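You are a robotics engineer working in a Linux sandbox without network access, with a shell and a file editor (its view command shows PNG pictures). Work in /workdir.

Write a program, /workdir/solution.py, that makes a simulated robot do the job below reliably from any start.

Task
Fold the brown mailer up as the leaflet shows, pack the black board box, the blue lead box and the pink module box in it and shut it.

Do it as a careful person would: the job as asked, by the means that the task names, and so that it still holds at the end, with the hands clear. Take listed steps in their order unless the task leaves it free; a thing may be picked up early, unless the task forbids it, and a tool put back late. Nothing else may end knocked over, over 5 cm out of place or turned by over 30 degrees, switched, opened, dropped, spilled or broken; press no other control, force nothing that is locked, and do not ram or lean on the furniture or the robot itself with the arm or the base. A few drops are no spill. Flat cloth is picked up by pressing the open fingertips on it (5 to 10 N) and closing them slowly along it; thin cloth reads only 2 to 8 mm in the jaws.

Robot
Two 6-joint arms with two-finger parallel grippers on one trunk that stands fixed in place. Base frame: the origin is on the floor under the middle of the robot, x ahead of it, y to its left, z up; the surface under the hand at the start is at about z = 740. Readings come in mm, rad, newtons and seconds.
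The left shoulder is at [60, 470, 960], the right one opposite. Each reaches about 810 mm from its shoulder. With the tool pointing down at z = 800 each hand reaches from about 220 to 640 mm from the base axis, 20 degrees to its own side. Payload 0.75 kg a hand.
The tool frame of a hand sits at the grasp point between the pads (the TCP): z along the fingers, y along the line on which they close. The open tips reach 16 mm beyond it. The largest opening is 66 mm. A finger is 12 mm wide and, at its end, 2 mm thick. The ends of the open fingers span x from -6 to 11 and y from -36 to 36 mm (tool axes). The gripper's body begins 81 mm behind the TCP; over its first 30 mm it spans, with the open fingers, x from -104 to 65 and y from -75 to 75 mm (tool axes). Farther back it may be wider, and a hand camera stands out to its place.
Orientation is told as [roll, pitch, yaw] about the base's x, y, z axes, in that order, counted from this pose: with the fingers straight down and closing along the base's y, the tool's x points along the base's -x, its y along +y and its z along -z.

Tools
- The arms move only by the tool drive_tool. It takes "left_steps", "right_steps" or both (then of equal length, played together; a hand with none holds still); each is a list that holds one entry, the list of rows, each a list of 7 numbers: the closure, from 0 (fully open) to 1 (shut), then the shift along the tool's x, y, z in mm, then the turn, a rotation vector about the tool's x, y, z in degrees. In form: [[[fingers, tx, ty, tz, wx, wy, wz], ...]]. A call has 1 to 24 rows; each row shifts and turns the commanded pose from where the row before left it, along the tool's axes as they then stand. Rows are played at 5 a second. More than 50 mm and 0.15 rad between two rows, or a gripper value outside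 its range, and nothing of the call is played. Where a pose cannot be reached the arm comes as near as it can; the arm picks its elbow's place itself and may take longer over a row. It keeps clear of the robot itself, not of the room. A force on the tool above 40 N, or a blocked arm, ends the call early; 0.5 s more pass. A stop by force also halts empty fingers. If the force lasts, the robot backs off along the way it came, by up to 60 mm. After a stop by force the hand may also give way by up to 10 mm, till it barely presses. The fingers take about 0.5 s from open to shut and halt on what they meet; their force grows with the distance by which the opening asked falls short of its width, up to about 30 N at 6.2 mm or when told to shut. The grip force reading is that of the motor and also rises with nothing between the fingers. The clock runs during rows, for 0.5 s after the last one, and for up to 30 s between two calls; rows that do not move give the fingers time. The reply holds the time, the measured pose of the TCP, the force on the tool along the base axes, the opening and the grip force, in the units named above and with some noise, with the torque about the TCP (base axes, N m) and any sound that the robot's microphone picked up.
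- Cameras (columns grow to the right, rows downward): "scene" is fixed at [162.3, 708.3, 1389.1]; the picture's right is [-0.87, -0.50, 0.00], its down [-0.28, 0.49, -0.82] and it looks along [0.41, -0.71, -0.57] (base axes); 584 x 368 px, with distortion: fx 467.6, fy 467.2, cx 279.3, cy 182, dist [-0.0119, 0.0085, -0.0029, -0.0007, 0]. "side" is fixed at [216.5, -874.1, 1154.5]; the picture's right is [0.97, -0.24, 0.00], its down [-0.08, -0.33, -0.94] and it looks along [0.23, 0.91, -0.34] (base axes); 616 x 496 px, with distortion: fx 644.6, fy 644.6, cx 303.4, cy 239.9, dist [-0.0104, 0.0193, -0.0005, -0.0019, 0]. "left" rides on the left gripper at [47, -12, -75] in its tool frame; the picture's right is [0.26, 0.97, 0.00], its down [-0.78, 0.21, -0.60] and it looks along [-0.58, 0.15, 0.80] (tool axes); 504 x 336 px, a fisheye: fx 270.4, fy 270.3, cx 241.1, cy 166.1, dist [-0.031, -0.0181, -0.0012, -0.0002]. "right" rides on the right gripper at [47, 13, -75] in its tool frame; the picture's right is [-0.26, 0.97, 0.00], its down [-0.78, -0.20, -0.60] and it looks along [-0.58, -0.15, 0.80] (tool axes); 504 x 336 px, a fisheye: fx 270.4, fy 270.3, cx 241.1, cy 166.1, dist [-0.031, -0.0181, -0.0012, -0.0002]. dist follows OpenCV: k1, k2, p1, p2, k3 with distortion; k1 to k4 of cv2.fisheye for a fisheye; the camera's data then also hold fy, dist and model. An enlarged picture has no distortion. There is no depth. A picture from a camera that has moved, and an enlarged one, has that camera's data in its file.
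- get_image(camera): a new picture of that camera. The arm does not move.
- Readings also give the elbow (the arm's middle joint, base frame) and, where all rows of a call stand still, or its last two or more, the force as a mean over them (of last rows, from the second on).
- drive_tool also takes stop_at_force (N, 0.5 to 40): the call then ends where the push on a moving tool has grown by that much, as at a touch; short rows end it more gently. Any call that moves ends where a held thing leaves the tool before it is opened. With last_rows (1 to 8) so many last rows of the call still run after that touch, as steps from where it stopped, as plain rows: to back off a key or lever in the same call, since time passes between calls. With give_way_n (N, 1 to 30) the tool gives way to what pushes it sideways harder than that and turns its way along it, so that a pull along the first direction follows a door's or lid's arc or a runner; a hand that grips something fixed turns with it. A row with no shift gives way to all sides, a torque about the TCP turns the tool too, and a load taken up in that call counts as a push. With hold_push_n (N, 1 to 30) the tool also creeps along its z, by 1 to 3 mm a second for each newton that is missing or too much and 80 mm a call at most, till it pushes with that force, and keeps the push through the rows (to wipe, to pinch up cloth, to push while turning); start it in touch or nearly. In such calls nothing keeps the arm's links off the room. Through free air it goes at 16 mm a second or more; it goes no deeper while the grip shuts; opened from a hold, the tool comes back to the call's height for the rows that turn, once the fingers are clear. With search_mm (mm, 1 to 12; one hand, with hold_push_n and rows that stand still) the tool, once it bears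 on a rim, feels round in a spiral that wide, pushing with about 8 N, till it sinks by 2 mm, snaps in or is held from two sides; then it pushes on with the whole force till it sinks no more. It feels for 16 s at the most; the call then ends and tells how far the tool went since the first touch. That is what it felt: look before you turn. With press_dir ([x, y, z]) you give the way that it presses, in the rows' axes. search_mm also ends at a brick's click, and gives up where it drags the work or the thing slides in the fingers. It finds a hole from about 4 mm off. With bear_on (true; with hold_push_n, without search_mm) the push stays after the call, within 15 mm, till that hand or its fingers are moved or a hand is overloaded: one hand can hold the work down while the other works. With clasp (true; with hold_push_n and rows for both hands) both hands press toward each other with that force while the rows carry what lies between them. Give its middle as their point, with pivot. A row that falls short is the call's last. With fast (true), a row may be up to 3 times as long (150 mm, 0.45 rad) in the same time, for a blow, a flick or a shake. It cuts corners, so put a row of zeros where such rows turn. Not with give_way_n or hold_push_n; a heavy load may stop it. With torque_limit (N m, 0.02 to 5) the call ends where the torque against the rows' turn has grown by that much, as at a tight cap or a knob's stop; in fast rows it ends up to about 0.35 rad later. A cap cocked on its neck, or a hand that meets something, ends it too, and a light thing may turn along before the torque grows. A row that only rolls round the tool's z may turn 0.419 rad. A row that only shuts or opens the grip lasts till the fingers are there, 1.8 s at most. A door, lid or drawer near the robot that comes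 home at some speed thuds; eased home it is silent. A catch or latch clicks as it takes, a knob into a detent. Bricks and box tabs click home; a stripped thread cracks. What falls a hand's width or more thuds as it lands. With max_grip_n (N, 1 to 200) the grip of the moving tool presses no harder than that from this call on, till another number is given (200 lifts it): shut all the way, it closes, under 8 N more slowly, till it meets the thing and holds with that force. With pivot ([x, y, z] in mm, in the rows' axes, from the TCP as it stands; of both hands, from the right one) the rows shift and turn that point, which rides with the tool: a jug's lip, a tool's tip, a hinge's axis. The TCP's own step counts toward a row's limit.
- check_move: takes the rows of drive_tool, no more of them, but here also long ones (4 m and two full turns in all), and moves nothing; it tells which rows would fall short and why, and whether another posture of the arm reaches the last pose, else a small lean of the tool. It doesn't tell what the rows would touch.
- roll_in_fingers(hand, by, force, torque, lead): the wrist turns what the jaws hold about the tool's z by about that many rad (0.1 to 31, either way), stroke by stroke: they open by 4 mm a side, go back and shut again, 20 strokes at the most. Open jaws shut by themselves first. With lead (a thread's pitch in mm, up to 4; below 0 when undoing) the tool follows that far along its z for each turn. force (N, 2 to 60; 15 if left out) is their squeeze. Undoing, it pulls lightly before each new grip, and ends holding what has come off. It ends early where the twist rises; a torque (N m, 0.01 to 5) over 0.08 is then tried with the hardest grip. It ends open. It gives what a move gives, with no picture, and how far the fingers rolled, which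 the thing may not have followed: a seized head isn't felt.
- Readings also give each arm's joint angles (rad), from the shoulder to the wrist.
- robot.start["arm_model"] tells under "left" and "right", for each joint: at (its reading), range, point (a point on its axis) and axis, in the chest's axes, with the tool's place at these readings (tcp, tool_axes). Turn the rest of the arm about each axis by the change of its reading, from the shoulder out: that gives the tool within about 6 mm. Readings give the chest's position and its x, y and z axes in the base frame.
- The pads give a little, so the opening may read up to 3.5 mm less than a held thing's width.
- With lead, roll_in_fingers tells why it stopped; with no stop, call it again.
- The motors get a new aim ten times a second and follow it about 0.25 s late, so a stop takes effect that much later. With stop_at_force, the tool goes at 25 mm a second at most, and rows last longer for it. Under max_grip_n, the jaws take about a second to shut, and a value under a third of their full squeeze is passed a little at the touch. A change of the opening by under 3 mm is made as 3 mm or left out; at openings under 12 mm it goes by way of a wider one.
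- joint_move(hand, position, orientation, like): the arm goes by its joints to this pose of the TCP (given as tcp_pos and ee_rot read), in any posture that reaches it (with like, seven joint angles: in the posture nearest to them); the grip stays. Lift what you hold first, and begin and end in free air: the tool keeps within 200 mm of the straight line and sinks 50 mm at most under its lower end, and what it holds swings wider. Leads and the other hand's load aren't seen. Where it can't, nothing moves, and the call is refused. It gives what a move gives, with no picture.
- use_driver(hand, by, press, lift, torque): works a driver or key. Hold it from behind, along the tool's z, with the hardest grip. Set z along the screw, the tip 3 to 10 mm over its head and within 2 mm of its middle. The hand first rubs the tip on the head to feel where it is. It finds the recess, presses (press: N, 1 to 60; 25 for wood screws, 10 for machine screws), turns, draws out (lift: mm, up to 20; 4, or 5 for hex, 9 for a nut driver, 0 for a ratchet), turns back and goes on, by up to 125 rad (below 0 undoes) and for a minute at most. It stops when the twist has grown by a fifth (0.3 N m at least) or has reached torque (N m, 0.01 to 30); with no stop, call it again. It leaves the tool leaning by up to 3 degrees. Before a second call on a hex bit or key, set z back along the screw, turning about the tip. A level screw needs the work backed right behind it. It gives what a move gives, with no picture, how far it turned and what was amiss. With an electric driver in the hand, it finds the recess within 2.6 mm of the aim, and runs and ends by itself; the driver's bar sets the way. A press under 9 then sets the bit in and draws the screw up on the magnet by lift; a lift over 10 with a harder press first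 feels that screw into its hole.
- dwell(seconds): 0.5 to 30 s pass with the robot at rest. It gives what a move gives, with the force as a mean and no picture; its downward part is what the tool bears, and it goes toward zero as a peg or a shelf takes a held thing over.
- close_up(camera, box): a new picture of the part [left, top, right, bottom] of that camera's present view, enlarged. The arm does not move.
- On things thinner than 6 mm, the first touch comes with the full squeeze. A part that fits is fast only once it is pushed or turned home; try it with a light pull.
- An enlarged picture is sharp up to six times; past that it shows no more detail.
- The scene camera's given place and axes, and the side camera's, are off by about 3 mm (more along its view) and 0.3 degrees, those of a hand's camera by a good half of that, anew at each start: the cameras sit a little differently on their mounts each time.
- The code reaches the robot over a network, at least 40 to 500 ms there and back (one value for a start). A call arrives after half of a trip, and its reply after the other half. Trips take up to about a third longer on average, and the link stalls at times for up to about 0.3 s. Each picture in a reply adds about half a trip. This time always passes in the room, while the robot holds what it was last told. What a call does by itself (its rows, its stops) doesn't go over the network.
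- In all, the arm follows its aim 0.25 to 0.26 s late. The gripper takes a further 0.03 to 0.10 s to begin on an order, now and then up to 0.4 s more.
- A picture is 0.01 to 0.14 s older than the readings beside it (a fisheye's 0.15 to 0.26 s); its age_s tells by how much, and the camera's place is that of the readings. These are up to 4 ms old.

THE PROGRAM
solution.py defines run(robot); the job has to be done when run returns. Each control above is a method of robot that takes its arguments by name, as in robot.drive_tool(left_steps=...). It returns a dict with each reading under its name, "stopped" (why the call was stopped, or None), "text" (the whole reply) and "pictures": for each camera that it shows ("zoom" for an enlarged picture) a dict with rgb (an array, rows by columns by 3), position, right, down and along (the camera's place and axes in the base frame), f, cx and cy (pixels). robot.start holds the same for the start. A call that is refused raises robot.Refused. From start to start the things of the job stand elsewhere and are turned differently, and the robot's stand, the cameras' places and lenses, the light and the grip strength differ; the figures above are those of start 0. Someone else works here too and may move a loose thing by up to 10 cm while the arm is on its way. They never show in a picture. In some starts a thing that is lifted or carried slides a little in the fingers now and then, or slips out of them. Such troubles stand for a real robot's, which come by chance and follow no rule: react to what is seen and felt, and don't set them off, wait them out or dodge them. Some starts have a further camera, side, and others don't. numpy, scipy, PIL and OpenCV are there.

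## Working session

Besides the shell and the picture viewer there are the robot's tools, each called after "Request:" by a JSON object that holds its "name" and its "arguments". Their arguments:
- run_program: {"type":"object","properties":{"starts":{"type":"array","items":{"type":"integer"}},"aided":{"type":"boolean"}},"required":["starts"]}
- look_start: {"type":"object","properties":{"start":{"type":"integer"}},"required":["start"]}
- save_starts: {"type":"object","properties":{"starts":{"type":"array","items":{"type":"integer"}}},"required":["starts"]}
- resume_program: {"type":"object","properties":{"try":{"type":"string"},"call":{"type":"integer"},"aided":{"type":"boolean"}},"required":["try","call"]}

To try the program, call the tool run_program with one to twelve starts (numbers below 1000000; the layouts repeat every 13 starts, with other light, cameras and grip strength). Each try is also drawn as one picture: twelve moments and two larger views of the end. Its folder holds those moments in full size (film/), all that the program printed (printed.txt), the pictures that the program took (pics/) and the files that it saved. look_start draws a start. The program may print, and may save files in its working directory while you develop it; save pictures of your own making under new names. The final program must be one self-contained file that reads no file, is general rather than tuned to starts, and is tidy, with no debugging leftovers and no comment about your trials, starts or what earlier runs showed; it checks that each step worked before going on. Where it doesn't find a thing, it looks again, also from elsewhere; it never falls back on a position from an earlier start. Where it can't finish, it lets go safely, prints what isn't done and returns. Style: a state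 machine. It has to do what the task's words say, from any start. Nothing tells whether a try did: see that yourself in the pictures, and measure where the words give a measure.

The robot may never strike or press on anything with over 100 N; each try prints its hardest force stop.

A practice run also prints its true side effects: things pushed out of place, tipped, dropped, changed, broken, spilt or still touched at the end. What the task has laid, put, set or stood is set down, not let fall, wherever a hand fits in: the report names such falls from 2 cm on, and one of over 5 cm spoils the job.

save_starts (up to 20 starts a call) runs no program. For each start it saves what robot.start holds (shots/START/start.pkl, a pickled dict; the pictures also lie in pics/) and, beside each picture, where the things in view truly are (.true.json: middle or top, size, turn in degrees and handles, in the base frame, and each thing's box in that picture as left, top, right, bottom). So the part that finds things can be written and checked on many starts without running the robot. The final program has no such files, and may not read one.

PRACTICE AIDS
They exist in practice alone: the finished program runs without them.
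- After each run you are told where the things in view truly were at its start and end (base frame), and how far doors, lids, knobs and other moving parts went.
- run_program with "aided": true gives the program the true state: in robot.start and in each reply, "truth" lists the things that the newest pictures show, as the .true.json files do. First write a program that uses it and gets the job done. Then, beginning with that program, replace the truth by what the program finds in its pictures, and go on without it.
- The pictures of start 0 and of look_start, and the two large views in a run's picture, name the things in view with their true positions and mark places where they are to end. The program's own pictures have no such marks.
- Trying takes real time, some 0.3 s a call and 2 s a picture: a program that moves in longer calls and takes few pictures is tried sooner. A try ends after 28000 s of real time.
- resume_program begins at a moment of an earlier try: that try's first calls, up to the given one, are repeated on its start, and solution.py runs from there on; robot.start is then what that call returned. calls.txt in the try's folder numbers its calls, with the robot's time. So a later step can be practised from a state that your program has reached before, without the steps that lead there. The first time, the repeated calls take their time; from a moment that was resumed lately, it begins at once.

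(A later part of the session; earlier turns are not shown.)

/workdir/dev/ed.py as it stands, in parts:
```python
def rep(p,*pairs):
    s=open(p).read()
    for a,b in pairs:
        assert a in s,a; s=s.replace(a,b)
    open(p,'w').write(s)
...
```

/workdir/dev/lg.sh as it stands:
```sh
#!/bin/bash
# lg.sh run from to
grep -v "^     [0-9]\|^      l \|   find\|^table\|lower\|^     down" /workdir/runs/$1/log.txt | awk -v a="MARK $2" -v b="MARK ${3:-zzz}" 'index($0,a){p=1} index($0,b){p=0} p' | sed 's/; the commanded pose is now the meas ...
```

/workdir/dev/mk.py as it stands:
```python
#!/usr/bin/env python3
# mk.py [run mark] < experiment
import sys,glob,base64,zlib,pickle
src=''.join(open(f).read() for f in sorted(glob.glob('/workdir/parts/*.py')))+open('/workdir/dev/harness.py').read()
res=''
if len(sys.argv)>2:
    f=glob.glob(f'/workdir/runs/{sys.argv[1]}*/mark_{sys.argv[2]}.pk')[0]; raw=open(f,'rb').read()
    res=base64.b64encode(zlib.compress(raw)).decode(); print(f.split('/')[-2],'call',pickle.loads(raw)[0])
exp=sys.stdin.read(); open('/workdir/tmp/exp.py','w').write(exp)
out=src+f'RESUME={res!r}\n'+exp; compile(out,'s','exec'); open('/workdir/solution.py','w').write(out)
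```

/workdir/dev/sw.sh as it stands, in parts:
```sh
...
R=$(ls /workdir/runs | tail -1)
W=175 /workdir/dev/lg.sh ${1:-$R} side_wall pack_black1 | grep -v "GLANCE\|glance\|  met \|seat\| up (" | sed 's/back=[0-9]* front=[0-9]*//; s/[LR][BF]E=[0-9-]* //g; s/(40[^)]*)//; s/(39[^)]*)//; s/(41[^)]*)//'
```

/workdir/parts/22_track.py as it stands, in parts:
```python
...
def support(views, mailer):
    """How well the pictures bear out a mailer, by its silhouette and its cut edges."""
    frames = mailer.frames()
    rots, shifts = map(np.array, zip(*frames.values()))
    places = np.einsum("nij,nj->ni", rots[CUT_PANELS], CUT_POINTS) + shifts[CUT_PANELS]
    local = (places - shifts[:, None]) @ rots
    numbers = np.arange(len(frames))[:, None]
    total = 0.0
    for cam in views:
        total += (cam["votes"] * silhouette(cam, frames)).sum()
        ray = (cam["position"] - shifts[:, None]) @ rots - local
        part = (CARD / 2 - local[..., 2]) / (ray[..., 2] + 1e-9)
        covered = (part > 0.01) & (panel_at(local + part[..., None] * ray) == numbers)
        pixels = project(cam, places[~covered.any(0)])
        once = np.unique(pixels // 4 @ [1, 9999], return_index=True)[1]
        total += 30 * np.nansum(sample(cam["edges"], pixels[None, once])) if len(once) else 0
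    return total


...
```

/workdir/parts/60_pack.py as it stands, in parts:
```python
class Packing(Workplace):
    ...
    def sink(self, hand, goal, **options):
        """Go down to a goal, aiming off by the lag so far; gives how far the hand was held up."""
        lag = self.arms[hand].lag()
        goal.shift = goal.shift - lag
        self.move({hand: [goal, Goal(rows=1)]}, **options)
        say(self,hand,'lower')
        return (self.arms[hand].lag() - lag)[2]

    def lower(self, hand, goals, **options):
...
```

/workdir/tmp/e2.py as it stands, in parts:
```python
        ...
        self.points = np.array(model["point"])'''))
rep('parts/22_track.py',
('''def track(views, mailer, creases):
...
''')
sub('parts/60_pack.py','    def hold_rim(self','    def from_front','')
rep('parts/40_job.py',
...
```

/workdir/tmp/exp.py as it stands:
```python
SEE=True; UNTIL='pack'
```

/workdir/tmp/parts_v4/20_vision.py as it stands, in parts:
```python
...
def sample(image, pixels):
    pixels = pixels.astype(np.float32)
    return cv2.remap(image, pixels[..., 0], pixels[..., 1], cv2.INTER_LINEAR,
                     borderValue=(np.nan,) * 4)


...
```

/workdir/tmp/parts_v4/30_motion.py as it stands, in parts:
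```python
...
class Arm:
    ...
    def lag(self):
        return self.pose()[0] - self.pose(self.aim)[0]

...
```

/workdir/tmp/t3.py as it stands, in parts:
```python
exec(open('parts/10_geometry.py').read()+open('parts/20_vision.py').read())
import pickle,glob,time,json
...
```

```bash
cd /workdir; python3 - <<'E'
import sys; sys.path.insert(0,'dev')
from ed import rep
rep('parts/22_track.py',(""" if len(once) else 0
""","\n"))
rep('parts/20_vision.py',("""    pixels = pixels.astype(np.float32)
    return cv2.remap(""","""    if not pixels.size:
        return np.zeros(pixels.shape[:-1] + image.shape[2:], np.float32)
    pixels = pixels.astype(np.float32)
    return cv2.remap("""))
rep('parts/60_pack.py',("""        return (self.arms[hand].lag() - lag)[2]
""","""        return self.arms[hand].lag()[2] - max(lag[2], -4)
"""))
E
W=170 dev/lg.sh 070_start22 handle1 back_wall1 | grep -v "glance\|GLANCE"; grep -h -A8 "MARK handle1" runs/070*/log.txt | grep "met\|LOOK" | cut -c1-120;  echo "SEE=True; UNTIL='ears'" | python3 dev/mk.py 070_start21 front_wall2
```

```text
MARK handle1 166 t=196
     met 1.3 r [ 177.1 -142.6    0.3] lag [-0.1 -1.7  0.5] F [ -4.4 -13.7   9.4] gap 65.9
LOOK 195 335 -28 2.4 err 4.7 -2.0 -0.6 RW=12(11) |
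MARK handle2 195 t=247
     met 1.3 r [ 176.8 -141.     0.9] lag [-0.5 -0.1  1. ] F [ -2.5 -13.1   9. ] gap 65.9
LOOK 228 336 -29 2.5 err 5.2 -2.9 -0.5 RW=45(46) |
     met 1.0 r [ 176.9 -141.     1.1] lag [-0.3 -0.1  1.6] F [ -8.6 -15.3  11.7] gap 66.0
LOOK 166 334 -19 1.7 err 2.4 -0.7 -0.3 RW=38(38) |
     met -0.1 r [ 177.1 -141.3    0.6] lag [-0.1 -0.4  2.2] F [ -4.8 -14.4   7.7] gap 66.0
LOOK 165 333 -29 1.9 err 7.5 -3.1 -0.1 RW=38(38) |
     met -0.8 r [ 176.5 -141.3   -0.2] lag [-0.6 -0.4  2. ] F [ -8.4 -13.7   9.3] gap 65.9
LOOK 207 336 -24 1.6 err -4.5 1.9 -0.4 RW=34(35) |
     met 1.3 r [ 177.1 -142.6    0.3] lag [-0.1 -1.7  0.5] F [ -4.4 -13.7   9.4] gap 65.9
LOOK 195 335 -28 2.4 err 4.7 -2.0 -0.6 RW=12(11) |
     met 0.5 r [ 175.7 -142.5    0.1] lag [-1.4 -1.6  1.1] F [ -7.  -14.6   9.9] gap 66.0
LOOK 185 332 -31 3.3 err 7.9 -2.0 -0.7 RW=34(34) |
     met 0.3 r [ 177.2 -140.1    0.4] lag [0.4 0.8 1.8] F [ -8.1 -17.   12.7] gap 66.0
LOOK 209 335 -21 0.8 err 5.5 4.3 0.8 RW=35(36) |
070_start21 call 368
```

Request:
{"name": "resume_program", "arguments": {"try": "070_start21", "call": 368, "aided": true}}

```text
start 21: the program ran to its end; ended at 765 s after 44 calls; force stops 0; side effects: none; picture: runs/073_start21/film.png
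truly, at the start (base frame, mm): brown mailer middle [357.0, -28.0, 741.0], turned -60.0 degrees; black board box middle [362.0, -307.0, 749.0], turned -28.0 degrees; brown mailer inside top [360.0, -26.0, 743.0], turned -60.0 degrees; blue lead box middle [461.0, 249.0, 750.0], turned -11.0 degrees; pink module box middle [526.0, -339.0, 757.0], turned 49.0 degrees; brown mailer left outer wall middle [290.0, 86.0, 741.0], turned to -0.0 degrees (shut 90.0, open 0.0); brown mailer left back ear middle [366.0, 122.0, 741.0], turned to 0.0 degrees (shut 90.0, open 0.0); brown mailer back wall middle [431.0, 15.0, 741.0], turned to -0.0 degrees (shut 90.0, open 0.0); brown mailer left wall top middle [273.0, 114.0, 741.0], turned to 0.0 degrees (shut 90.0, open 0.0); brown mailer right inner wall middle [456.0, -198.0, 741.0], turned to 0.0 degrees (shut 90.0, open 0.0); brown mailer left inner wall middle [257.0, 142.0, 741.0], turned to 0.0 degrees (shut 90.0, open 0.0); brown mailer left front ear middle [221.0, 37.0, 741.0], turned to -0.0 degrees (shut 90.0, open 0.0); brown mailer front wall middle [283.0, -71.0, 741.0], turned to 0.0 degrees (shut 90.0, open 0.0); brown mailer left lid wing middle [446.0, 156.0, 741.0], turned to 0.0 degrees (shut 90.0, open 0.0); brown mailer right wall top middle [440.0, -170.0, 741.0], turned to 0.0 degrees (shut 90.0, open 0.0); brown mailer lid middle [503.0, 58.0, 741.0], turned to -0.0 degrees (shut 90.0, open 0.0)
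truly, at the end (base frame, mm): brown mailer middle [410.0, -22.0, 741.0], turned -87.0 degrees; black board box middle [359.0, -419.0, 749.0], turned -170.0 degrees; brown mailer inside top [414.0, -22.0, 743.0], turned -87.0 degrees; blue lead box middle [468.0, 329.0, 750.0], turned 11.0 degrees; pink module box middle [522.0, -420.0, 757.0], turned -173.0 degrees; brown mailer left lid wing middle [458.0, 94.0, 855.0], turned to 0.1 degrees (shut 90.0, open 0.0); brown mailer right lid wing middle [471.0, -133.0, 855.0], turned to -4.5 degrees (shut 90.0, open 0.0); brown mailer right front ear middle [346.0, -143.0, 771.0], turned to -44.2 degrees (shut 90.0, open 0.0); brown mailer tuck flap middle [461.0, -20.0, 935.0], turned to 0.1 degrees (shut 90.0, open 0.0); brown mailer left front ear middle [334.0, 92.0, 771.0], turned to -44.2 degrees (shut 90.0, open 0.0); brown mailer lid middle [463.0, -20.0, 854.0], turned to -0.3 degrees (shut 90.0, open 0.0); brown mailer front wall middle [357.0, -25.0, 770.0], turned to 97.2 degrees (shut 90.0, open 0.0); brown mailer right outer wall middle [417.0, -155.0, 742.0], turned to 0.0 degrees (shut 90.0, open 0.0); brown mailer left outer wall middle [403.0, 110.0, 741.0], turned to -0.0 degrees (shut 90.0, open 0.0); brown mailer right wall top middle [418.0, -187.0, 742.0], turned to -0.1 degrees (shut 90.0, open 0.0); brown mailer left wall top middle [402.0, 142.0, 742.0], turned to 0.2 degrees (shut 90.0, open 0.0)
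truly, parts that move: brown mailer left outer wall turns from 90 (shut) to 0 (open) degrees: -0 at the start, -1 to 2.2 on the way, -0 at the end; brown mailer left back ear turns from 90 (shut) to 0 (open) degrees: 0 at the start, -74.3 to 0.6 on the way, -42.1 at the end; brown mailer back wall turns from 90 (shut) to 0 (open) degrees: -0 at the start, -0.1 to 160.9 on the way, 91.8 at the end; brown mailer left wall top turns from 90 (shut) to 0 (open) degrees: 0 at the start, -0.7 to 0.3 on the way, 0.2 at the end; brown mailer right inner wall turns from 90 (shut) to 0 (open) degrees: 0 at the start, 0 to 0.2 on the way, 0.1 at the end; brown mailer left inner wall turns from 90 (shut) to 0 (open) degrees: 0 at the start, 0 to 0.9 on the way, 0.1 at the end; brown mailer left front ear turns from 90 (shut) to 0 (open) degrees: -0 at the start, -77 to 0.1 on the way, -44.2 at the end; brown mailer front wall turns from 90 (shut) to 0 (open) degrees: 0 at the start, 0 to 162.1 on the way, 97.2 at the end
front_wall2 .. ears_right1
```

```bash
cd /workdir; R=$(ls runs | tail -1); grep -v "glance\|GLANCE\|^      l\|drew" runs/$R/log.txt | sed 's/[LR][BF]E=[0-9-]* //g; s/RW=.*front/front/' | cut -c1-130 | head -40
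```

```text
MARK front_wall2 368 t=0
  T  met (410.0, -22.0, 741.0, 3.0, 0) back=92 front=106 RFE=-14
     7 133 r [-26.8  27.4  35. ] lag [ 4.6 -5.3 -6.3] F [-4.6 -2.5  3.6] gap 40.6
  T  top (410.0, -22.0, 741.0, 3.0, 0) back=92 front=135 RFE=-14
     11 144 r [-22.   26.9  28.2] lag [ 1.2 -5.8 -6.7] F [-7.6 -5.9  9.7] gap 41.0
  T  top (410.0, -22.0, 741.0, 3.0, 0) back=92 front=145 RFE=-18
     15 148 r [-19.   27.4  26.4] lag [-1.5 -5.2 -1.7] F [-9.9 -9.8 20.1] gap 41.0
  T  top (410.0, -22.0, 741.0, 3.0, 0) back=92 front=149 RFE=-29
     18 150 r [-18.6  26.9  22.4] lag [-2.8 -5.7 -2.9] F [ -8.1 -10.8  22.3] gap 41.0
  T  top (410.0, -22.0, 741.0, 3.0, 0) back=92 front=153 RFE=-42
     21 150 r [-16.6  27.   18.6] lag [-1.7 -5.7 -5.2] F [-3.7 -5.4 19.4] gap 40.3
  T  top (410.0, -22.0, 741.0, 3.0, 0) back=92 front=159 RFE=-63
     23 150 r [-16.2  27.1  16.1] lag [-1.1 -5.7 -7.8] F [-1.8 -2.5 17.2] gap 40.0
  T  top (410.0, -22.0, 741.0, 3.0, 0) back=92 front=162 RFE=-74
     top r [-16.2  27.1  16.1] lag [-1.1 -5.7 -7.8] F [-1.8 -2.5 17.2] gap 40.0
  T 0 top (410.0, -22.0, 741.0, 3.0, 0) back=92 front=162 RFE=-77
LOOK 412 405 -20 2.8 err -4.5 1.7 -0.2 front=97(97) back=91(92) LFE=-43(-44) RFE=-44(-44) |
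MARK ears_right1 412 t=763
real 74.49107527732849
```

```bash
cd /workdir; cp -r parts tmp/parts_v5; echo "" | python3 dev/mk.py; timeout 550 python3 dev/dry.py -b -l 7 2>&1 | grep "plate\|FAIL\|ok\|lim\|DONE" | grep -v jump | tail -3
```

```text
start_front_crease:1290>let_go:1029 plate 11
ALL DONE
dry ok
```

Request:
{"name": "run_program", "arguments": {"starts": [25,26,28,33,34,40], "aided": true}}

```text
start 25: the program ran to its end; ended at 1856 s after 920 calls; force stops 0; side effects: none; picture: runs/074_start25/film.png
truly, at the start (base frame, mm): brown mailer middle [429.0, -142.0, 741.0], turned -4.0 degrees; black board box middle [290.0, -478.0, 749.0], turned -31.0 degrees; brown mailer inside top [429.0, -138.0, 743.0], turned -4.0 degrees; blue lead box middle [525.0, 289.0, 750.0], turned 37.0 degrees; pink module box middle [280.0, -291.0, 757.0], turned 112.0 degrees; brown mailer left lid wing middle [327.0, 35.0, 741.0], turned to 0.0 degrees (shut 90.0, open 0.0); brown mailer left back ear middle [310.0, -50.0, 741.0], turned to 0.0 degrees (shut 90.0, open 0.0); brown mailer lid middle [440.0, 27.0, 741.0], turned to -0.0 degrees (shut 90.0, open 0.0); brown mailer left outer wall middle [297.0, -134.0, 741.0], turned to -0.0 degrees (shut 90.0, open 0.0); brown mailer left wall top middle [265.0, -132.0, 741.0], turned to 0.0 degrees (shut 90.0, open 0.0); brown mailer left inner wall middle [233.0, -130.0, 741.0], turned to 0.0 degrees (shut 90.0, open 0.0); brown mailer back wall middle [435.0, -56.0, 741.0], turned to -0.0 degrees (shut 90.0, open 0.0); brown mailer tuck flap middle [445.0, 107.0, 741.0], turned to -0.0 degrees (shut 90.0, open 0.0); brown mailer left front ear middle [299.0, -218.0, 741.0], turned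 to -0.0 degrees (shut 90.0, open 0.0); brown mailer front wall middle [424.0, -227.0, 741.0], turned to 0.0 degrees (shut 90.0, open 0.0); brown mailer right lid wing middle [553.0, 21.0, 741.0], turned to 0.0 degrees (shut 90.0, open 0.0)
truly, at the end (base frame, mm): brown mailer middle [415.0, -11.0, 741.0], turned -85.0 degrees; black board box middle [427.0, -63.0, 752.0], turned -169.0 degrees; brown mailer inside top [419.0, -10.0, 743.0], turned -85.0 degrees; blue lead box middle [416.0, 46.0, 753.0], turned 2.0 degrees; pink module box middle [418.0, -5.0, 760.0], turned 5.0 degrees; brown mailer left wall top middle [406.0, 89.0, 799.0], turned to 94.0 degrees (shut 90.0, open 0.0); brown mailer right wall top middle [423.0, -110.0, 799.0], turned to 92.3 degrees (shut 90.0, open 0.0); brown mailer left front ear middle [374.0, 86.0, 769.0], turned to 89.7 degrees (shut 90.0, open 0.0); brown mailer right front ear middle [392.0, -113.0, 769.0], turned to 89.5 degrees (shut 90.0, open 0.0); brown mailer left lid wing middle [407.0, 82.0, 776.0], turned to 88.6 degrees (shut 90.0, open 0.0); brown mailer left outer wall middle [406.0, 92.0, 771.0], turned to 89.6 degrees (shut 90.0, open 0.0); brown mailer left inner wall middle [406.0, 86.0, 771.0], turned to 85.6 degrees (shut 90.0, open 0.0); brown mailer right lid wing middle [423.0, -102.0, 776.0], turned to 90.6 degrees (shut 90.0, open 0.0); brown mailer right outer wall middle [424.0, -114.0, 771.0], turned to 89.5 degrees (shut 90.0, open 0.0); brown mailer right inner wall middle [423.0, -107.0, 771.0], turned to 87.0 degrees (shut 90.0, open 0.0); brown mailer lid middle [415.0, -11.0, 797.0], turned to 91.5 degrees (shut 90.0, open 0.0)
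truly, parts that move: brown mailer left lid wing turns from 90 (shut) to 0 (open) degrees: 0 at the start, 0 to 148.5 on the way, 88.6 at the end; brown mailer left back ear turns from 90 (shut) to 0 (open) degrees: 0 at the start, -72.4 to 149.6 on the way, 89.5 at the end; brown mailer lid turns from 90 (shut) to 0 (open) degrees: -0 at the start, -11 to 91.5 on the way, 91.5 at the end; brown mailer left outer wall turns from 90 (shut) to 0 (open) degrees: -0 at the start, -1.6 to 90.5 on the way, 89.6 at the end; brown mailer left wall top turns from 90 (shut) to 0 (open) degrees: 0 at the start, -0.6 to 98.8 on the way, 94 at the end; brown mailer left inner wall turns from 90 (shut) to 0 (open) degrees: 0 at the start, 0 to 108.8 on the way, 85.6 at the end; brown mailer back wall turns from 90 (shut) to 0 (open) degrees: -0 at the start, -0.1 to 160.3 on the way, 91.3 at the end; brown mailer tuck flap turns from 90 (shut) to 0 (open) degrees: -0 at the start, -0.1 to 120.8 on the way, 88 at the end
ALL DONE
wing_left2 .. lid1

start 26: the program ran to its end; ended at 2289 s after 1286 calls; force stops 1, the hardest at 43 N; side effects: none; picture: runs/074_start26/film.png
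truly, at the start (base frame, mm): brown mailer middle [376.0, -58.0, 741.0], turned -78.0 degrees; black board box middle [497.0, -342.0, 749.0], turned -174.0 degrees; brown mailer inside top [380.0, -57.0, 743.0], turned -78.0 degrees; blue lead box middle [441.0, 276.0, 750.0], turned 47.0 degrees; pink module box middle [647.0, -234.0, 757.0], turned -85.0 degrees; brown mailer left wall top middle [342.0, 103.0, 741.0], turned to 0.0 degrees (shut 90.0, open 0.0); brown mailer left outer wall middle [349.0, 71.0, 741.0], turned to -0.0 degrees (shut 90.0, open 0.0); brown mailer left inner wall middle [335.0, 134.0, 741.0], turned to 0.0 degrees (shut 90.0, open 0.0); brown mailer left front ear middle [268.0, 46.0, 741.0], turned to -0.0 degrees (shut 90.0, open 0.0); brown mailer left back ear middle [432.0, 81.0, 741.0], turned to 0.0 degrees (shut 90.0, open 0.0); brown mailer right inner wall middle [417.0, -251.0, 741.0], turned to 0.0 degrees (shut 90.0, open 0.0); brown mailer right wall top middle [410.0, -219.0, 741.0], turned to 0.0 degrees (shut 90.0, open 0.0); brown mailer front wall middle [293.0, -76.0, 741.0], turned to 0.0 degrees (shut 90.0, open 0.0); brown mailer back wall middle [460.0, -40.0, 741.0], turned to -0.0 degrees (shut 90.0, open 0.0); brown mailer left lid wing middle [519.0, 88.0, 741.0], turned to 0.0 degrees (shut 90.0, open 0.0); brown mailer right outer wall middle [404.0, -188.0, 741.0], turned to -0.0 degrees (shut 90.0, open 0.0)
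truly, at the end (base frame, mm): brown mailer middle [418.0, -25.0, 741.0], turned -83.0 degrees; black board box middle [431.0, -78.0, 752.0], turned -171.0 degrees; brown mailer inside top [422.0, -25.0, 743.0], turned -83.0 degrees; blue lead box middle [420.0, 34.0, 753.0], turned 0.0 degrees; pink module box middle [419.0, -20.0, 760.0], turned -173.0 degrees; brown mailer right lid wing middle [436.0, -115.0, 834.0], turned to 91.1 degrees (shut 90.0, open 0.0); brown mailer left lid wing middle [414.0, 66.0, 834.0], turned to 92.6 degrees (shut 90.0, open 0.0); brown mailer right wall top middle [430.0, -125.0, 799.0], turned to 91.5 degrees (shut 90.0, open 0.0); brown mailer left wall top middle [406.0, 74.0, 799.0], turned to 93.1 degrees (shut 90.0, open 0.0); brown mailer right front ear middle [399.0, -129.0, 769.0], turned to 89.5 degrees (shut 90.0, open 0.0); brown mailer left front ear middle [375.0, 70.0, 769.0], turned to 89.6 degrees (shut 90.0, open 0.0); brown mailer left outer wall middle [405.0, 77.0, 771.0], turned to 89.5 degrees (shut 90.0, open 0.0); brown mailer right outer wall middle [431.0, -128.0, 771.0], turned to 89.5 degrees (shut 90.0, open 0.0); brown mailer right inner wall middle [430.0, -121.0, 771.0], turned to 87.7 degrees (shut 90.0, open 0.0); brown mailer left inner wall middle [406.0, 70.0, 771.0], turned to 86.2 degrees (shut 90.0, open 0.0); brown mailer left back ear middle [437.0, 78.0, 769.0], turned to 89.5 degrees (shut 90.0, open 0.0)
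truly, parts that move: brown mailer left wall top turns from 90 (shut) to 0 (open) degrees: 0 at the start, -0.8 to 98.8 on the way, 93.1 at the end; brown mailer left outer wall turns from 90 (shut) to 0 (open) degrees: -0 at the start, -2 to 90.4 on the way, 89.5 at the end; brown mailer left inner wall turns from 90 (shut) to 0 (open) degrees: 0 at the start, 0 to 110 on the way, 86.2 at the end; brown mailer left front ear turns from 90 (shut) to 0 (open) degrees: -0 at the start, -69.5 to 156.6 on the way, 89.6 at the end; brown mailer left back ear turns from 90 (shut) to 0 (open) degrees: 0 at the start, -74 to 150.8 on the way, 89.5 at the end; brown mailer right inner wall turns from 90 (shut) to 0 (open) degrees: 0 at the start, 0 to 107.1 on the way, 87.7 at the end; brown mailer right wall top turns from 90 (shut) to 0 (open) degrees: 0 at the start, -0.6 to 98.2 on the way, 91.5 at the end; brown mailer front wall turns from 90 (shut) to 0 (open) degrees: 0 at the start, -0.2 to 159.7 on the way, 89.9 at the end
trouble: the side wall does not fold flat
trouble: the arm was stopped: stopped in row 1 (right hand): the force on the tool passed its limit at 43 N (the readings are from after the stop); the commanded pose is now the measured one
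trouble: the tuck flap has stayed straight
trouble: the tuck flap has stayed straight
trouble: the tuck flap has stayed straight
Not done: the step lid failed. The mailer is not shut yet.
side_wall_left2 wing_left2 wing_left3 recover2 lid2 recover3 lid3 recover4 lid4 recover5 lid5 .. lid5

start 28: the program ran to its end; ended at 1677 s after 871 calls; force stops 0; side effects: none; picture: runs/074_start28/film.png
truly, at the start (base frame, mm): brown mailer middle [336.0, -128.0, 741.0], turned -59.0 degrees; black board box middle [342.0, -472.0, 749.0], turned 70.0 degrees; brown mailer inside top [339.0, -126.0, 743.0], turned -59.0 degrees; blue lead box middle [451.0, 279.0, 750.0], turned -8.0 degrees; pink module box middle [538.0, -341.0, 757.0], turned -135.0 degrees; brown mailer left back ear middle [344.0, 22.0, 741.0], turned to 0.0 degrees (shut 90.0, open 0.0); brown mailer left lid wing middle [425.0, 56.0, 741.0], turned to 0.0 degrees (shut 90.0, open 0.0); brown mailer left outer wall middle [268.0, -14.0, 741.0], turned to -0.0 degrees (shut 90.0, open 0.0); brown mailer left wall top middle [252.0, 14.0, 741.0], turned to 0.0 degrees (shut 90.0, open 0.0); brown mailer left inner wall middle [235.0, 41.0, 741.0], turned to 0.0 degrees (shut 90.0, open 0.0); brown mailer back wall middle [409.0, -85.0, 741.0], turned to -0.0 degrees (shut 90.0, open 0.0); brown mailer right inner wall middle [436.0, -298.0, 741.0], turned to 0.0 degrees (shut 90.0, open 0.0); brown mailer lid middle [481.0, -42.0, 741.0], turned to -0.0 degrees (shut 90.0, open 0.0); brown mailer right wall top middle [419.0, -270.0, 741.0], turned to 0.0 degrees (shut 90.0, open 0.0); brown mailer right outer wall middle [403.0, -242.0, 741.0], turned to -0.0 degrees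 (shut 90.0, open 0.0); brown mailer left front ear middle [200.0, -64.0, 741.0], turned to -0.0 degrees (shut 90.0, open 0.0)
truly, at the end (base frame, mm): brown mailer middle [409.0, -11.0, 741.0], turned -88.0 degrees; black board box middle [413.0, -64.0, 752.0], turned 6.0 degrees; brown mailer inside top [413.0, -11.0, 743.0], turned -88.0 degrees; blue lead box middle [415.0, 45.0, 753.0], turned -3.0 degrees; pink module box middle [408.0, -6.0, 760.0], turned 6.0 degrees; brown mailer left wall top middle [405.0, 89.0, 799.0], turned to 93.5 degrees (shut 90.0, open 0.0); brown mailer right wall top middle [412.0, -111.0, 799.0], turned to 92.4 degrees (shut 90.0, open 0.0); brown mailer right front ear middle [380.0, -112.0, 769.0], turned to 89.5 degrees (shut 90.0, open 0.0); brown mailer left front ear middle [373.0, 88.0, 769.0], turned to 89.5 degrees (shut 90.0, open 0.0); brown mailer left lid wing middle [406.0, 81.0, 776.0], turned to 90.5 degrees (shut 90.0, open 0.0); brown mailer right lid wing middle [413.0, -102.0, 776.0], turned to 91.7 degrees (shut 90.0, open 0.0); brown mailer left outer wall middle [405.0, 92.0, 771.0], turned to 89.5 degrees (shut 90.0, open 0.0); brown mailer right outer wall middle [412.0, -115.0, 771.0], turned to 89.5 degrees (shut 90.0, open 0.0); brown mailer left inner wall middle [405.0, 85.0, 771.0], turned to 85.8 degrees (shut 90.0, open 0.0); brown mailer right inner wall middle [412.0, -108.0, 771.0], turned to 86.8 degrees (shut 90.0, open 0.0); brown mailer lid middle [409.0, -11.0, 797.0], turned to 91.5 degrees (shut 90.0, open 0.0)
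truly, parts that move: brown mailer left back ear turns from 90 (shut) to 0 (open) degrees: 0 at the start, -72.7 to 150.2 on the way, 89.5 at the end; brown mailer left lid wing turns from 90 (shut) to 0 (open) degrees: 0 at the start, 0 to 151.7 on the way, 90.5 at the end; brown mailer left outer wall turns from 90 (shut) to 0 (open) degrees: -0 at the start, -3.1 to 90.5 on the way, 89.5 at the end; brown mailer left wall top turns from 90 (shut) to 0 (open) degrees: 0 at the start, -0.7 to 98.4 on the way, 93.5 at the end; brown mailer left inner wall turns from 90 (shut) to 0 (open) degrees: 0 at the start, 0 to 109.3 on the way, 85.8 at the end; brown mailer back wall turns from 90 (shut) to 0 (open) degrees: -0 at the start, -0.1 to 160.4 on the way, 91.3 at the end; brown mailer right inner wall turns from 90 (shut) to 0 (open) degrees: 0 at the start, 0 to 110.6 on the way, 86.8 at the end; brown mailer lid turns from 90 (shut) to 0 (open) degrees: -0 at the start, -10.9 to 91.5 on the way, 91.5 at the end
ALL DONE
 .. lid1

start 33: the program ran to its end; ended at 1596 s after 776 calls; force stops 0; side effects: none; picture: runs/074_start33/film.png
truly, at the start (base frame, mm): brown mailer middle [344.0, -89.0, 741.0], turned -66.0 degrees; black board box middle [668.0, -170.0, 749.0], turned -155.0 degrees; brown mailer inside top [347.0, -87.0, 743.0], turned -66.0 degrees; blue lead box middle [407.0, 271.0, 750.0], turned -6.0 degrees; pink module box middle [327.0, -406.0, 757.0], turned 159.0 degrees; brown mailer left back ear middle [370.0, 59.0, 741.0], turned to 0.0 degrees (shut 90.0, open 0.0); brown mailer left outer wall middle [290.0, 32.0, 741.0], turned to -0.0 degrees (shut 90.0, open 0.0); brown mailer left wall top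 middle [276.0, 62.0, 741.0], turned to 0.0 degrees (shut 90.0, open 0.0); brown mailer left inner wall middle [264.0, 91.0, 741.0], turned to 0.0 degrees (shut 90.0, open 0.0); brown mailer back wall middle [422.0, -54.0, 741.0], turned to -0.0 degrees (shut 90.0, open 0.0); brown mailer left lid wing middle [453.0, 84.0, 741.0], turned to 0.0 degrees (shut 90.0, open 0.0); brown mailer left front ear middle [216.0, -9.0, 741.0], turned to -0.0 degrees (shut 90.0, open 0.0); brown mailer right front ear middle [318.0, -237.0, 741.0], turned to -0.0 degrees (shut 90.0, open 0.0); brown mailer right wall top middle [411.0, -239.0, 741.0], turned to 0.0 degrees (shut 90.0, open 0.0); brown mailer right inner wall middle [424.0, -268.0, 741.0], turned to 0.0 degrees (shut 90.0, open 0.0); brown mailer lid middle [498.0, -20.0, 741.0], turned to -0.0 degrees (shut 90.0, open 0.0)
truly, at the end (base frame, mm): brown mailer middle [407.0, -11.0, 741.0], turned -88.0 degrees; black board box middle [545.0, -414.0, 749.0], turned -5.0 degrees; brown mailer inside top [411.0, -10.0, 743.0], turned -88.0 degrees; blue lead box middle [407.0, 347.0, 750.0], turned 11.0 degrees; pink module box middle [327.0, -406.0, 757.0], turned 159.0 degrees; brown mailer left inner wall middle [402.0, 163.0, 787.0], turned to 58.6 degrees (shut 90.0, open 0.0); brown mailer left wall top middle [402.0, 152.0, 758.0], turned to 0.0 degrees (shut 90.0, open 0.0); brown mailer right wall top middle [409.0, -111.0, 799.0], turned to 93.2 degrees (shut 90.0, open 0.0); brown mailer left lid wing middle [460.0, 104.0, 855.0], turned to 0.0 degrees (shut 90.0, open 0.0); brown mailer right lid wing middle [468.0, -122.0, 855.0], turned to -4.0 degrees (shut 90.0, open 0.0); brown mailer right front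 ear middle [378.0, -112.0, 769.0], turned to 89.5 degrees (shut 90.0, open 0.0); brown mailer left outer wall middle [403.0, 121.0, 750.0], turned to 15.9 degrees (shut 90.0, open 0.0); brown mailer right outer wall middle [410.0, -114.0, 771.0], turned to 89.5 degrees (shut 90.0, open 0.0); brown mailer left front ear middle [372.0, 87.0, 769.0], turned to 94.2 degrees (shut 90.0, open 0.0); brown mailer right inner wall middle [409.0, -107.0, 771.0], turned to 86.1 degrees (shut 90.0, open 0.0); brown mailer right back ear middle [441.0, -110.0, 769.0], turned to 89.5 degrees (shut 90.0, open 0.0)
truly, parts that move: brown mailer left back ear turns from 90 (shut) to 0 (open) degrees: 0 at the start, -70.2 to 147 on the way, 87.7 at the end; brown mailer left outer wall turns from 90 (shut) to 0 (open) degrees: -0 at the start, -0.4 to 66.8 on the way, 15.9 at the end; brown mailer left wall top turns from 90 (shut) to 0 (open) degrees: 0 at the start, -1 to 12.3 on the way, 0 at the end; brown mailer left inner wall turns from 90 (shut) to 0 (open) degrees: 0 at the start, 0 to 109.4 on the way, 58.6 at the end; brown mailer back wall turns from 90 (shut) to 0 (open) degrees: -0 at the start, -0.1 to 159.6 on the way, 89.7 at the end; brown mailer left lid wing turns from 90 (shut) to 0 (open) degrees: 0 at the start, 0 to 0.2 on the way, 0 at the end; brown mailer left front ear turns from 90 (shut) to 0 (open) degrees: -0 at the start, -67.8 to 157.8 on the way, 94.2 at the end; brown mailer right front ear turns from 90 (shut) to 0 (open) degrees: -0 at the start, -67.8 to 150.3 on the way, 89.5 at the end
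trouble: the side wall has not come up
trouble: the side wall has not come up
trouble: the side wall has not come up
trouble: the side wall has not come up
trouble: the side wall has not come up
Not done: the step side_wall left failed. The mailer is not shut and these boxes are not packed: black, blue, pink.
side_wall_left2 recover2 side_wall_left3 recover3 side_wall_left4 recover4 side_wall_left5 recover5 side_wall_left6 .. side_wall_left6

start 34: the program ran to its end; ended at 1767 s after 827 calls; force stops 1, the hardest at 40 N; side effects: none; picture: runs/074_start34/film.png
truly, at the start (base frame, mm): brown mailer middle [357.0, -28.0, 741.0], turned -60.0 degrees; black board box middle [362.0, -307.0, 749.0], turned -28.0 degrees; brown mailer inside top [360.0, -26.0, 743.0], turned -60.0 degrees; blue lead box middle [461.0, 249.0, 750.0], turned -11.0 degrees; pink module box middle [526.0, -339.0, 757.0], turned 49.0 degrees; brown mailer right inner wall middle [456.0, -198.0, 741.0], turned to 0.0 degrees (shut 90.0, open 0.0); brown mailer right wall top middle [440.0, -170.0, 741.0], turned to 0.0 degrees (shut 90.0, open 0.0); brown mailer right front ear middle [347.0, -178.0, 741.0], turned to -0.0 degrees (shut 90.0, open 0.0); brown mailer left outer wall middle [290.0, 86.0, 741.0], turned to -0.0 degrees (shut 90.0, open 0.0); brown mailer right outer wall middle [424.0, -143.0, 741.0], turned to -0.0 degrees (shut 90.0, open 0.0); brown mailer left wall top middle [273.0, 114.0, 741.0], turned to 0.0 degrees (shut 90.0, open 0.0); brown mailer left front ear middle [221.0, 37.0, 741.0], turned to -0.0 degrees (shut 90.0, open 0.0); brown mailer left inner wall middle [257.0, 141.0, 741.0], turned to 0.0 degrees (shut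 90.0, open 0.0); brown mailer left back ear middle [366.0, 122.0, 741.0], turned to 0.0 degrees (shut 90.0, open 0.0); brown mailer front wall middle [283.0, -71.0, 741.0], turned to 0.0 degrees (shut 90.0, open 0.0); brown mailer back wall middle [431.0, 15.0, 741.0], turned to -0.0 degrees (shut 90.0, open 0.0)
truly, at the end (base frame, mm): brown mailer middle [418.0, -28.0, 741.0], turned -88.0 degrees; black board box middle [358.0, -420.0, 749.0], turned -169.0 degrees; brown mailer inside top [422.0, -28.0, 743.0], turned -88.0 degrees; blue lead box middle [463.0, 328.0, 750.0], turned 11.0 degrees; pink module box middle [527.0, -422.0, 757.0], turned -174.0 degrees; brown mailer left wall top middle [413.0, 112.0, 791.0], turned to 34.5 degrees (shut 90.0, open 0.0); brown mailer left inner wall middle [414.0, 84.0, 800.0], turned to 80.3 degrees (shut 90.0, open 0.0); brown mailer left lid wing middle [470.0, 87.0, 855.0], turned to 0.1 degrees (shut 90.0, open 0.0); brown mailer right lid wing middle [479.0, -139.0, 855.0], turned to -3.7 degrees (shut 90.0, open 0.0); brown mailer right wall top middle [421.0, -128.0, 799.0], turned to 92.2 degrees (shut 90.0, open 0.0); brown mailer left outer wall middle [414.0, 94.0, 764.0], turned to 51.7 degrees (shut 90.0, open 0.0); brown mailer left front ear middle [383.0, 70.0, 769.0], turned to 92.6 degrees (shut 90.0, open 0.0); brown mailer right front ear middle [390.0, -129.0, 769.0], turned to 89.5 degrees (shut 90.0, open 0.0); brown mailer right outer wall middle [421.0, -131.0, 771.0], turned to 89.5 degrees (shut 90.0, open 0.0); brown mailer right inner wall middle [421.0, -124.0, 771.0], turned to 87.1 degrees (shut 90.0, open 0.0); brown mailer left back ear middle [446.0, 73.0, 769.0], turned to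 89.5 degrees (shut 90.0, open 0.0)
truly, parts that move: brown mailer right inner wall turns from 90 (shut) to 0 (open) degrees: 0 at the start, -0.1 to 109.7 on the way, 87.1 at the end; brown mailer right wall top turns from 90 (shut) to 0 (open) degrees: 0 at the start, -0.3 to 98.7 on the way, 92.2 at the end; brown mailer right front ear turns from 90 (shut) to 0 (open) degrees: -0 at the start, -70.4 to 148.5 on the way, 89.5 at the end; brown mailer left outer wall turns from 90 (shut) to 0 (open) degrees: -0 at the start, -0.9 to 90.6 on the way, 51.7 at the end; brown mailer right outer wall turns from 90 (shut) to 0 (open) degrees: -0 at the start, -0 to 90.5 on the way, 89.5 at the end; brown mailer left wall top turns from 90 (shut) to 0 (open) degrees: 0 at the start, -12.1 to 60.9 on the way, 34.5 at the end; brown mailer left front ear turns from 90 (shut) to 0 (open) degrees: -0 at the start, -70.4 to 154.7 on the way, 92.6 at the end; brown mailer left inner wall turns from 90 (shut) to 0 (open) degrees: 0 at the start, 0 to 131.6 on the way, 80.3 at the end
trouble: the arm was stopped: stopped in row 9 (left hand): the force on the tool passed its limit at 40 N (the readings are from after the stop); the commanded pose is now the measured one
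trouble: the side wall does not fold flat
Not done: the step side_wall left failed. The mailer is not shut and these boxes are not packed: black, blue, pink.
side_wall_left2 recover2 side_wall_left3 side_wall_left4 side_wall_left5 side_wall_left6 .. side_wall_left6

start 40: the program ran to its end; ended at 1393 s after 692 calls; force stops 0; side effects: none; picture: runs/074_start40/film.png
truly, at the start (base frame, mm): brown mailer middle [353.0, -75.0, 741.0], turned -102.0 degrees; black board box middle [588.0, -415.0, 749.0], turned -79.0 degrees; brown mailer inside top [357.0, -76.0, 743.0], turned -102.0 degrees; blue lead box middle [612.0, 225.0, 750.0], turned 164.0 degrees; pink module box middle [500.0, -315.0, 757.0], turned -111.0 degrees; brown mailer left outer wall middle [381.0, 54.0, 741.0], turned to -0.0 degrees (shut 90.0, open 0.0); brown mailer left wall top middle [387.0, 86.0, 741.0], turned to 0.0 degrees (shut 90.0, open 0.0); brown mailer left front ear middle [297.0, 64.0, 741.0], turned to -0.0 degrees (shut 90.0, open 0.0); brown mailer left inner wall middle [394.0, 117.0, 741.0], turned to 0.0 degrees (shut 90.0, open 0.0); brown mailer right back ear middle [409.0, -215.0, 741.0], turned to 0.0 degrees (shut 90.0, open 0.0); brown mailer right inner wall middle [312.0, -267.0, 741.0], turned to 0.0 degrees (shut 90.0, open 0.0); brown mailer right wall top middle [318.0, -236.0, 741.0], turned to 0.0 degrees (shut 90.0, open 0.0); brown mailer left back ear middle [461.0, 29.0, 741.0], turned to 0.0 degrees (shut 90.0, open 0.0); brown mailer right outer wall middle [325.0, -205.0, 741.0], turned to -0.0 degrees (shut 90.0, open 0.0); brown mailer right lid wing middle [496.0, -221.0, 741.0], turned to 0.0 degrees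 (shut 90.0, open 0.0); brown mailer front wall middle [269.0, -57.0, 741.0], turned to 0.0 degrees (shut 90.0, open 0.0)
truly, at the end (base frame, mm): brown mailer middle [348.0, -129.0, 741.0], turned -95.0 degrees; black board box middle [588.0, -415.0, 749.0], turned -79.0 degrees; brown mailer inside top [352.0, -129.0, 743.0], turned -95.0 degrees; blue lead box middle [549.0, 327.0, 750.0], turned -179.0 degrees; pink module box middle [460.0, -419.0, 757.0], turned 7.0 degrees; brown mailer left front ear middle [324.0, -27.0, 769.0], turned to 91.7 degrees (shut 90.0, open 0.0); brown mailer left inner wall middle [363.0, 67.0, 742.0], turned to 0.3 degrees (shut 90.0, open 0.0); brown mailer left wall top middle [360.0, 36.0, 742.0], turned to 0.5 degrees (shut 90.0, open 0.0); brown mailer left lid wing middle [432.0, -22.0, 854.0], turned to 0.0 degrees (shut 90.0, open 0.0); brown mailer left outer wall middle [358.0, 3.0, 742.0], turned to 0.3 degrees (shut 90.0, open 0.0); brown mailer left back ear middle [392.0, -32.0, 773.0], turned to 90.0 degrees (shut 90.0, open 0.0); brown mailer front wall middle [291.0, -124.0, 770.0], turned to 90.3 degrees (shut 90.0, open 0.0); brown mailer lid middle [423.0, -135.0, 853.0], turned to -0.2 degrees (shut 90.0, open 0.0); brown mailer tuck flap middle [436.0, -136.0, 932.0], turned to 0.1 degrees (shut 90.0, open 0.0); brown mailer back wall middle [409.0, -133.0, 770.0], turned to 80.4 degrees (shut 90.0, open 0.0); brown mailer right lid wing middle [416.0, -248.0, 853.0], turned to -4.4 degrees (shut 90.0, open 0.0)
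truly, parts that move: brown mailer left outer wall turns from 90 (shut) to 0 (open) degrees: -0 at the start, -0.7 to 1.1 on the way, 0.3 at the end; brown mailer left wall top turns from 90 (shut) to 0 (open) degrees: 0 at the start, -0.8 to 0.6 on the way, 0.5 at the end; brown mailer left front ear turns from 90 (shut) to 0 (open) degrees: -0 at the start, -70.9 to 154.1 on the way, 91.7 at the end; brown mailer left inner wall turns from 90 (shut) to 0 (open) degrees: 0 at the start, 0 to 0.9 on the way, 0.3 at the end; brown mailer right back ear turns from 90 (shut) to 0 (open) degrees: 0 at the start, -73 to 154.7 on the way, 92.3 at the end; brown mailer right inner wall turns from 90 (shut) to 0 (open) degrees: 0 at the start, -0.2 to 109 on the way, 58.7 at the end; brown mailer right wall top turns from 90 (shut) to 0 (open) degrees: 0 at the start, -0.2 to 98.2 on the way, 52.9 at the end; brown mailer left back ear turns from 90 (shut) to 0 (open) degrees: 0 at the start, -73 to 151.4 on the way, 90 at the end
trouble: the side wall does not fold flat
trouble: the arm was stopped: stopped in row 2 (right hand): the arm was blocked (hand on the other arm); the commanded pose is now the measured one
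trouble: the place [ 334. -271.  781.] is out of reach
trouble: the place [ 291. -394.  870.] is out of reach
trouble: the place [ 291. -394.  870.] is out of reach
trouble: the place [ 291. -394.  870.] is out of reach
trouble: the place [ 291. -394.  870.] is out of reach
trouble: the place [ 291. -394.  870.] is out of reach
trouble: the place [ 291. -394.  870.] is out of reach
trouble: the place [ 291. -394.  870.] is out of reach
trouble: the place [ 291. -394.  870.] is out of reach
trouble: the place [ 291. -394.  870.] is out of reach
trouble: the place [ 291. -394.  870.] is out of reach
trouble: the place [ 291. -394.  870.] is out of reach
trouble: the place [ 291. -394.  870.] is out of reach
trouble: the place [ 291. -394.  870.] is out of reach
trouble: the place [ 291. -394.  870.] is out of reach
trouble: the place [ 291. -394.  870.] is out of reach
trouble: the place [ 291. -394.  870.] is out of reach
trouble: the place [ 291. -394.  870.] is out of reach
trouble: the place [ 291. -394.  870.] is out of reach
trouble: the place [ 291. -394.  870.] is out of reach
trouble: the place [ 291. -394.  870.] is out of reach
trouble: the place [ 291. -394.  870.] is out of reach
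trouble: the place [ 291. -394.  870.] is out of reach
trouble: the place [ 291. -394.  870.] is out of reach
trouble: the place [ 291. -394.  870.] is out of reach
trouble: the place [ 291. -394.  870.] is out of reach
trouble: the place [ 291. -394.  870.] is out of reach
trouble: the place [ 291. -394.  870.] is out of reach
trouble: the place [ 291. -394.  870.] is out of reach
Not done: the step recover failed. The mailer is not shut and these boxes are not packed: black, blue, pink.
side_wall_right2 recover2 side_wall_right3 recover3 recover4 recover5 recover6 recover7 recover8 recover9 recover10 recover12 recover13 recover14 recover15 recover16 recover17 recover18 recover19 recover20 recover22 recover23 recover24 recover25 recover26 recover27 recover28 recover29 recover30 .. recover31
```

```bash
cd /workdir; f(){ W=150 dev/lg.sh 074_start$1 $2 $3 | grep -v "GLANCE\|glance\|seat" | sed 's/ | .*//; s/, the commanded.*//'; }; echo 33; f 33 side_wall_left1 side_wall_left3; echo 34; f 34 side_wall_left1 side_wall_left3; echo 40; f 40 side_wall_right1 recover3; echo 26; f 26 side_wall_left1 pack
```

```text
33
MARK side_wall_left1 495 t=980
     met 1.3 l [ -5.9 223.3   0.8] lag [-5.3 -1.7  0.8] F [-2.9 10.8  2.3] gap 65.9
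LOOK 527 405 -22 1.8 err 5.8 -2.1 -0.2 LO=-0(0) LR=6(-1) LI=14(20)
     near l [  2.3 101.7  80.8] lag [1.9 2.  4. ] F [ 1.9 -2.4 -0.5] gap 65.9
     bent l [-6.  82.5 61.3] lag [-6.9 -3.5  0.2] F [-5.4  2.2  8.7] gap 65.2
LOOK 547 405 -21 1.3 err 5.3 -2.4 -0.7 LO=24(67) LR=72(9) LI=-6(65)
TROUBLE the side wall has not come up ['do_side_wall']
MARK recover1 547 t=1103
LOOK 564 407 -20 1.4 err 5.9 -2.8 -0.6 LO=25(30) LR=70(1) LI=-5(64)
MARK side_wall_left2 564 t=1136
     near l [ 2.6 96.8 70.6] lag [ 2.8  3.4 -0.7] F [4.1 0.4 1.4] gap 65.9
     bent l [  9.1 103.3  47.9] lag [ 9.3 13.2 -5.8] F [-1.3 -0.7  2.6] gap 65.9
LOOK 599 407 -19 1.5 err 5.8 -2.7 -0.5 LO=11(16) LR=60(-2) LI=1(61)
TROUBLE the side wall has not come up ['do_side_wall']
MARK recover2 599 t=1212
LOOK 616 410 -17 1.5 err 5.8 -3.2 -0.5 LO=11(16) LR=58(0) LI=3(61)
34
MARK side_wall_left1 546 t=1047
     met 1.8 l [ -4.7 224.3   1.7] lag [-4.4 -0.7  1.1] F [-1.9 11.5  1.8] gap 65.9
LOOK 579 408 -19 2.0 err -4.6 2.4 -0.0 LO=-0(0) LR=4(-1) LI=15(20)
     near l [ -0.1 100.4  76.2] lag [-0.6  0.4 -0.8] F [-4.4  1.4  1.7] gap 65.9
     bent l [-6.6 82.7 62.1] lag [-7.7 -3.4  0.8] F [-5.7  2.5  9.7] gap 65.2
LOOK 599 408 3 1.8 err -5.0 23.1 -0.2 LO=50(65) LR=47(9) LI=77(65)
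     rolled l [-1.9 58.7 80. ] lag [3.6 6.3 8.2] F [-8.3 15.9 14.1] gap 65.9
   ! 607 ['stopped in row 9 (left hand): the force on the tool passed its limit at 40 N
TROUBLE the arm was stopped: stopped in row 9 (left hand): the force on the tool passed its limit at 40 N
MARK recover1 607 t=1198
LOOK 624 410 -20 1.2 err -5.0 1.8 0.2 LO=39(39) LR=-8(2) LI=75(66)
MARK side_wall_left2 624 t=1222
     before l [-10.9 160.   87.5] lag [-0.8 -0.7 -0.2] F [ 2.8 -1.  -1.4] gap 65.9
     rolled l [-9.8 64.7 53.7] lag [ 0.2  6.6 -5.8] F [-2.5  3.6  1.4] gap 53.3
     low l [-9.  61.5 40.5] lag [-1.6 -3.4 15.8] F [-11.8  12.4  24.3] gap 47.2
     pinch l [-8.9 93.  35.8] lag [ 0.7 -6.8 12.7] F [-1.4  0.3  9.2] gap 47.2
TROUBLE the side wall does not fold flat ['do_side_wall', 'lock_side_wall']
MARK recover2 649 t=1290
LOOK 666 412 -21 0.3 err -4.7 2.4 0.3 LO=47(47) LR=-0(2) LI=67(65)
40
MARK side_wall_right1 392 t=783
     met 0.3 r [   1.  -234.5    0. ] lag [ 2.2 -9.5  0.6] F [ -5.4 -16.   16.9] gap 66.0
LOOK 422 402 -19 0.8 err 4.2 1.8 -0.2 RO=-0(0) RR=7(4) RI=4(8) |
     near r [   0.1 -101.2   78.3] lag [ 0.8 -0.1  1.2] F [ 0.4 -2.  -1.3] gap 66.0
     bent r [  0.4 -86.6  57.7] lag [-0.9 -0.3 -5.3] F [-1.2 -0.4  8.1] gap 64.3
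LOOK 442 402 -20 0.8 err 4.0 1.4 -0.2 RO=48(90) RR=55(58) RI=15(10)
     before r [  -9.7 -143.4   97. ] lag [0.4 0.9 1. ] F [-0.2  1.7 -2.3] gap 65.8
     rolled r [ -9.  -63.6  52.3] lag [ 1.  -5.6 -7.1] F [-3.1 -2.7  1.5] gap 53.2
     low r [ -5.1 -66.   20.5] lag [ 2.1 -1.1 -4. ] F [-0.7 -2.9  2.3] gap 39.8
     pinch r [ -7.2 -97.8  21.2] lag [ 2.4  2.  -1.8] F [ 2.   3.9 -2.1] gap 14.8
TROUBLE the side wall does not fold flat ['do_side_wall', 'lock_side_wall']
MARK recover1 452 t=955
LOOK 469 354 -166 0.7 err 10.5 0.0 1.7 RO=51(51) RR=84(55) RI=19(61)
MARK side_wall_right2 469 t=986
   ! 472 ['stopped in row 2 (right hand): the arm was blocked (hand on the other arm)']
TROUBLE the arm was stopped: stopped in row 2 (right hand): the arm was blocked (hand on the other arm) ['do_side_wall', 'reach_in', 'hold', 'pin', 'm
MARK recover2 472 t=1010
LOOK 489 347 -166 -1.4 err 3.8 0.5 -0.4 RO=52(51) RR=83(55) RI=22(61)
MARK side_wall_right3 489 t=1035
     rolled r [ -6.6 -48.8  73.5] lag [-0.7  3.5  1.7] F [-1.5 -5.7  1. ] gap 66.0
TROUBLE the place [ 334. -271.  781.] is out of reach ['do_side_wall', 'roll_side_wall', 'move', 'plan', 'leg']
26
MARK side_wall_left1 548 t=1030
     met 0.9 l [ -1.6 225.8   0.5] lag [-0.9  0.9  0.9] F [-4.  15.   7.7] gap 65.9
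LOOK 581 412 -23 0.8 err 1.5 -1.6 -0.2 LO=-1(-0) LR=13(0) LI=8(21)
     near l [ -0.2 100.5  76.6] lag [-0.3  0.7 -0.3] F [ 0.2 -0.7  2.7] gap 65.6
     bent l [-2.9 84.7 59.7] lag [-4.  -1.5 -1.5] F [-3.4  0.3  7.3] gap 64.6
LOOK 600 411 -23 0.6 err 1.5 -2.6 -0.4 LO=44(90) LR=77(52) LI=-8(22)
     before l [-11.2 151.8  91.9] lag [-0.9  0.8 -0.4] F [-1.  -0.9  1.1] gap 65.9
     rolled l [-10.3  60.7  58.1] lag [-0.1  2.7 -1.4] F [-2.4  3.2  2.3] gap 53.4
     low l [-5.6 64.6 26.6] lag [ 1.5 -0.4  2. ] F [-1.9  4.1  2.5] gap 40.3
     pinch l [-7.4 96.9 25.6] lag [ 2.2 -2.8  2.6] F [ 2.9 -4.  -2.6] gap 16.6
TROUBLE the side wall does not fold flat ['do_side_wall', 'lock_side_wall']
MARK recover1 610 t=1198
LOOK 627 413 -20 0.4 err 1.4 -2.4 0.4 LO=51(52) LR=87(59) LI=10(45)
MARK side_wall_left2 627 t=1221
     rolled l [-5.7 53.1 73.3] lag [0.1 0.9 1.7] F [-4.3  8.9  4.5] gap 65.9
     low l [-5.6 65.5 25.5] lag [1.6 0.5 0.9] F [-2.2  4.1  2.3] gap 40.6
     pinch l [-7.9 98.9 25.8] lag [ 1.7 -0.8  2.7] F [ 0.2 -0.4 -1.7] gap 9.0
   ! 653 ['heard: click, click']
     slid l [-8.1 99.  10.5] lag [ 1.5 -0.7  0.4] F [ 2.1 -0.4 10.5] gap 9.6
LOOK 673 418 -20 -0.4 err 1.3 -1.5 -0.4 LO=90(90) front=89(90) back=90(89)
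```

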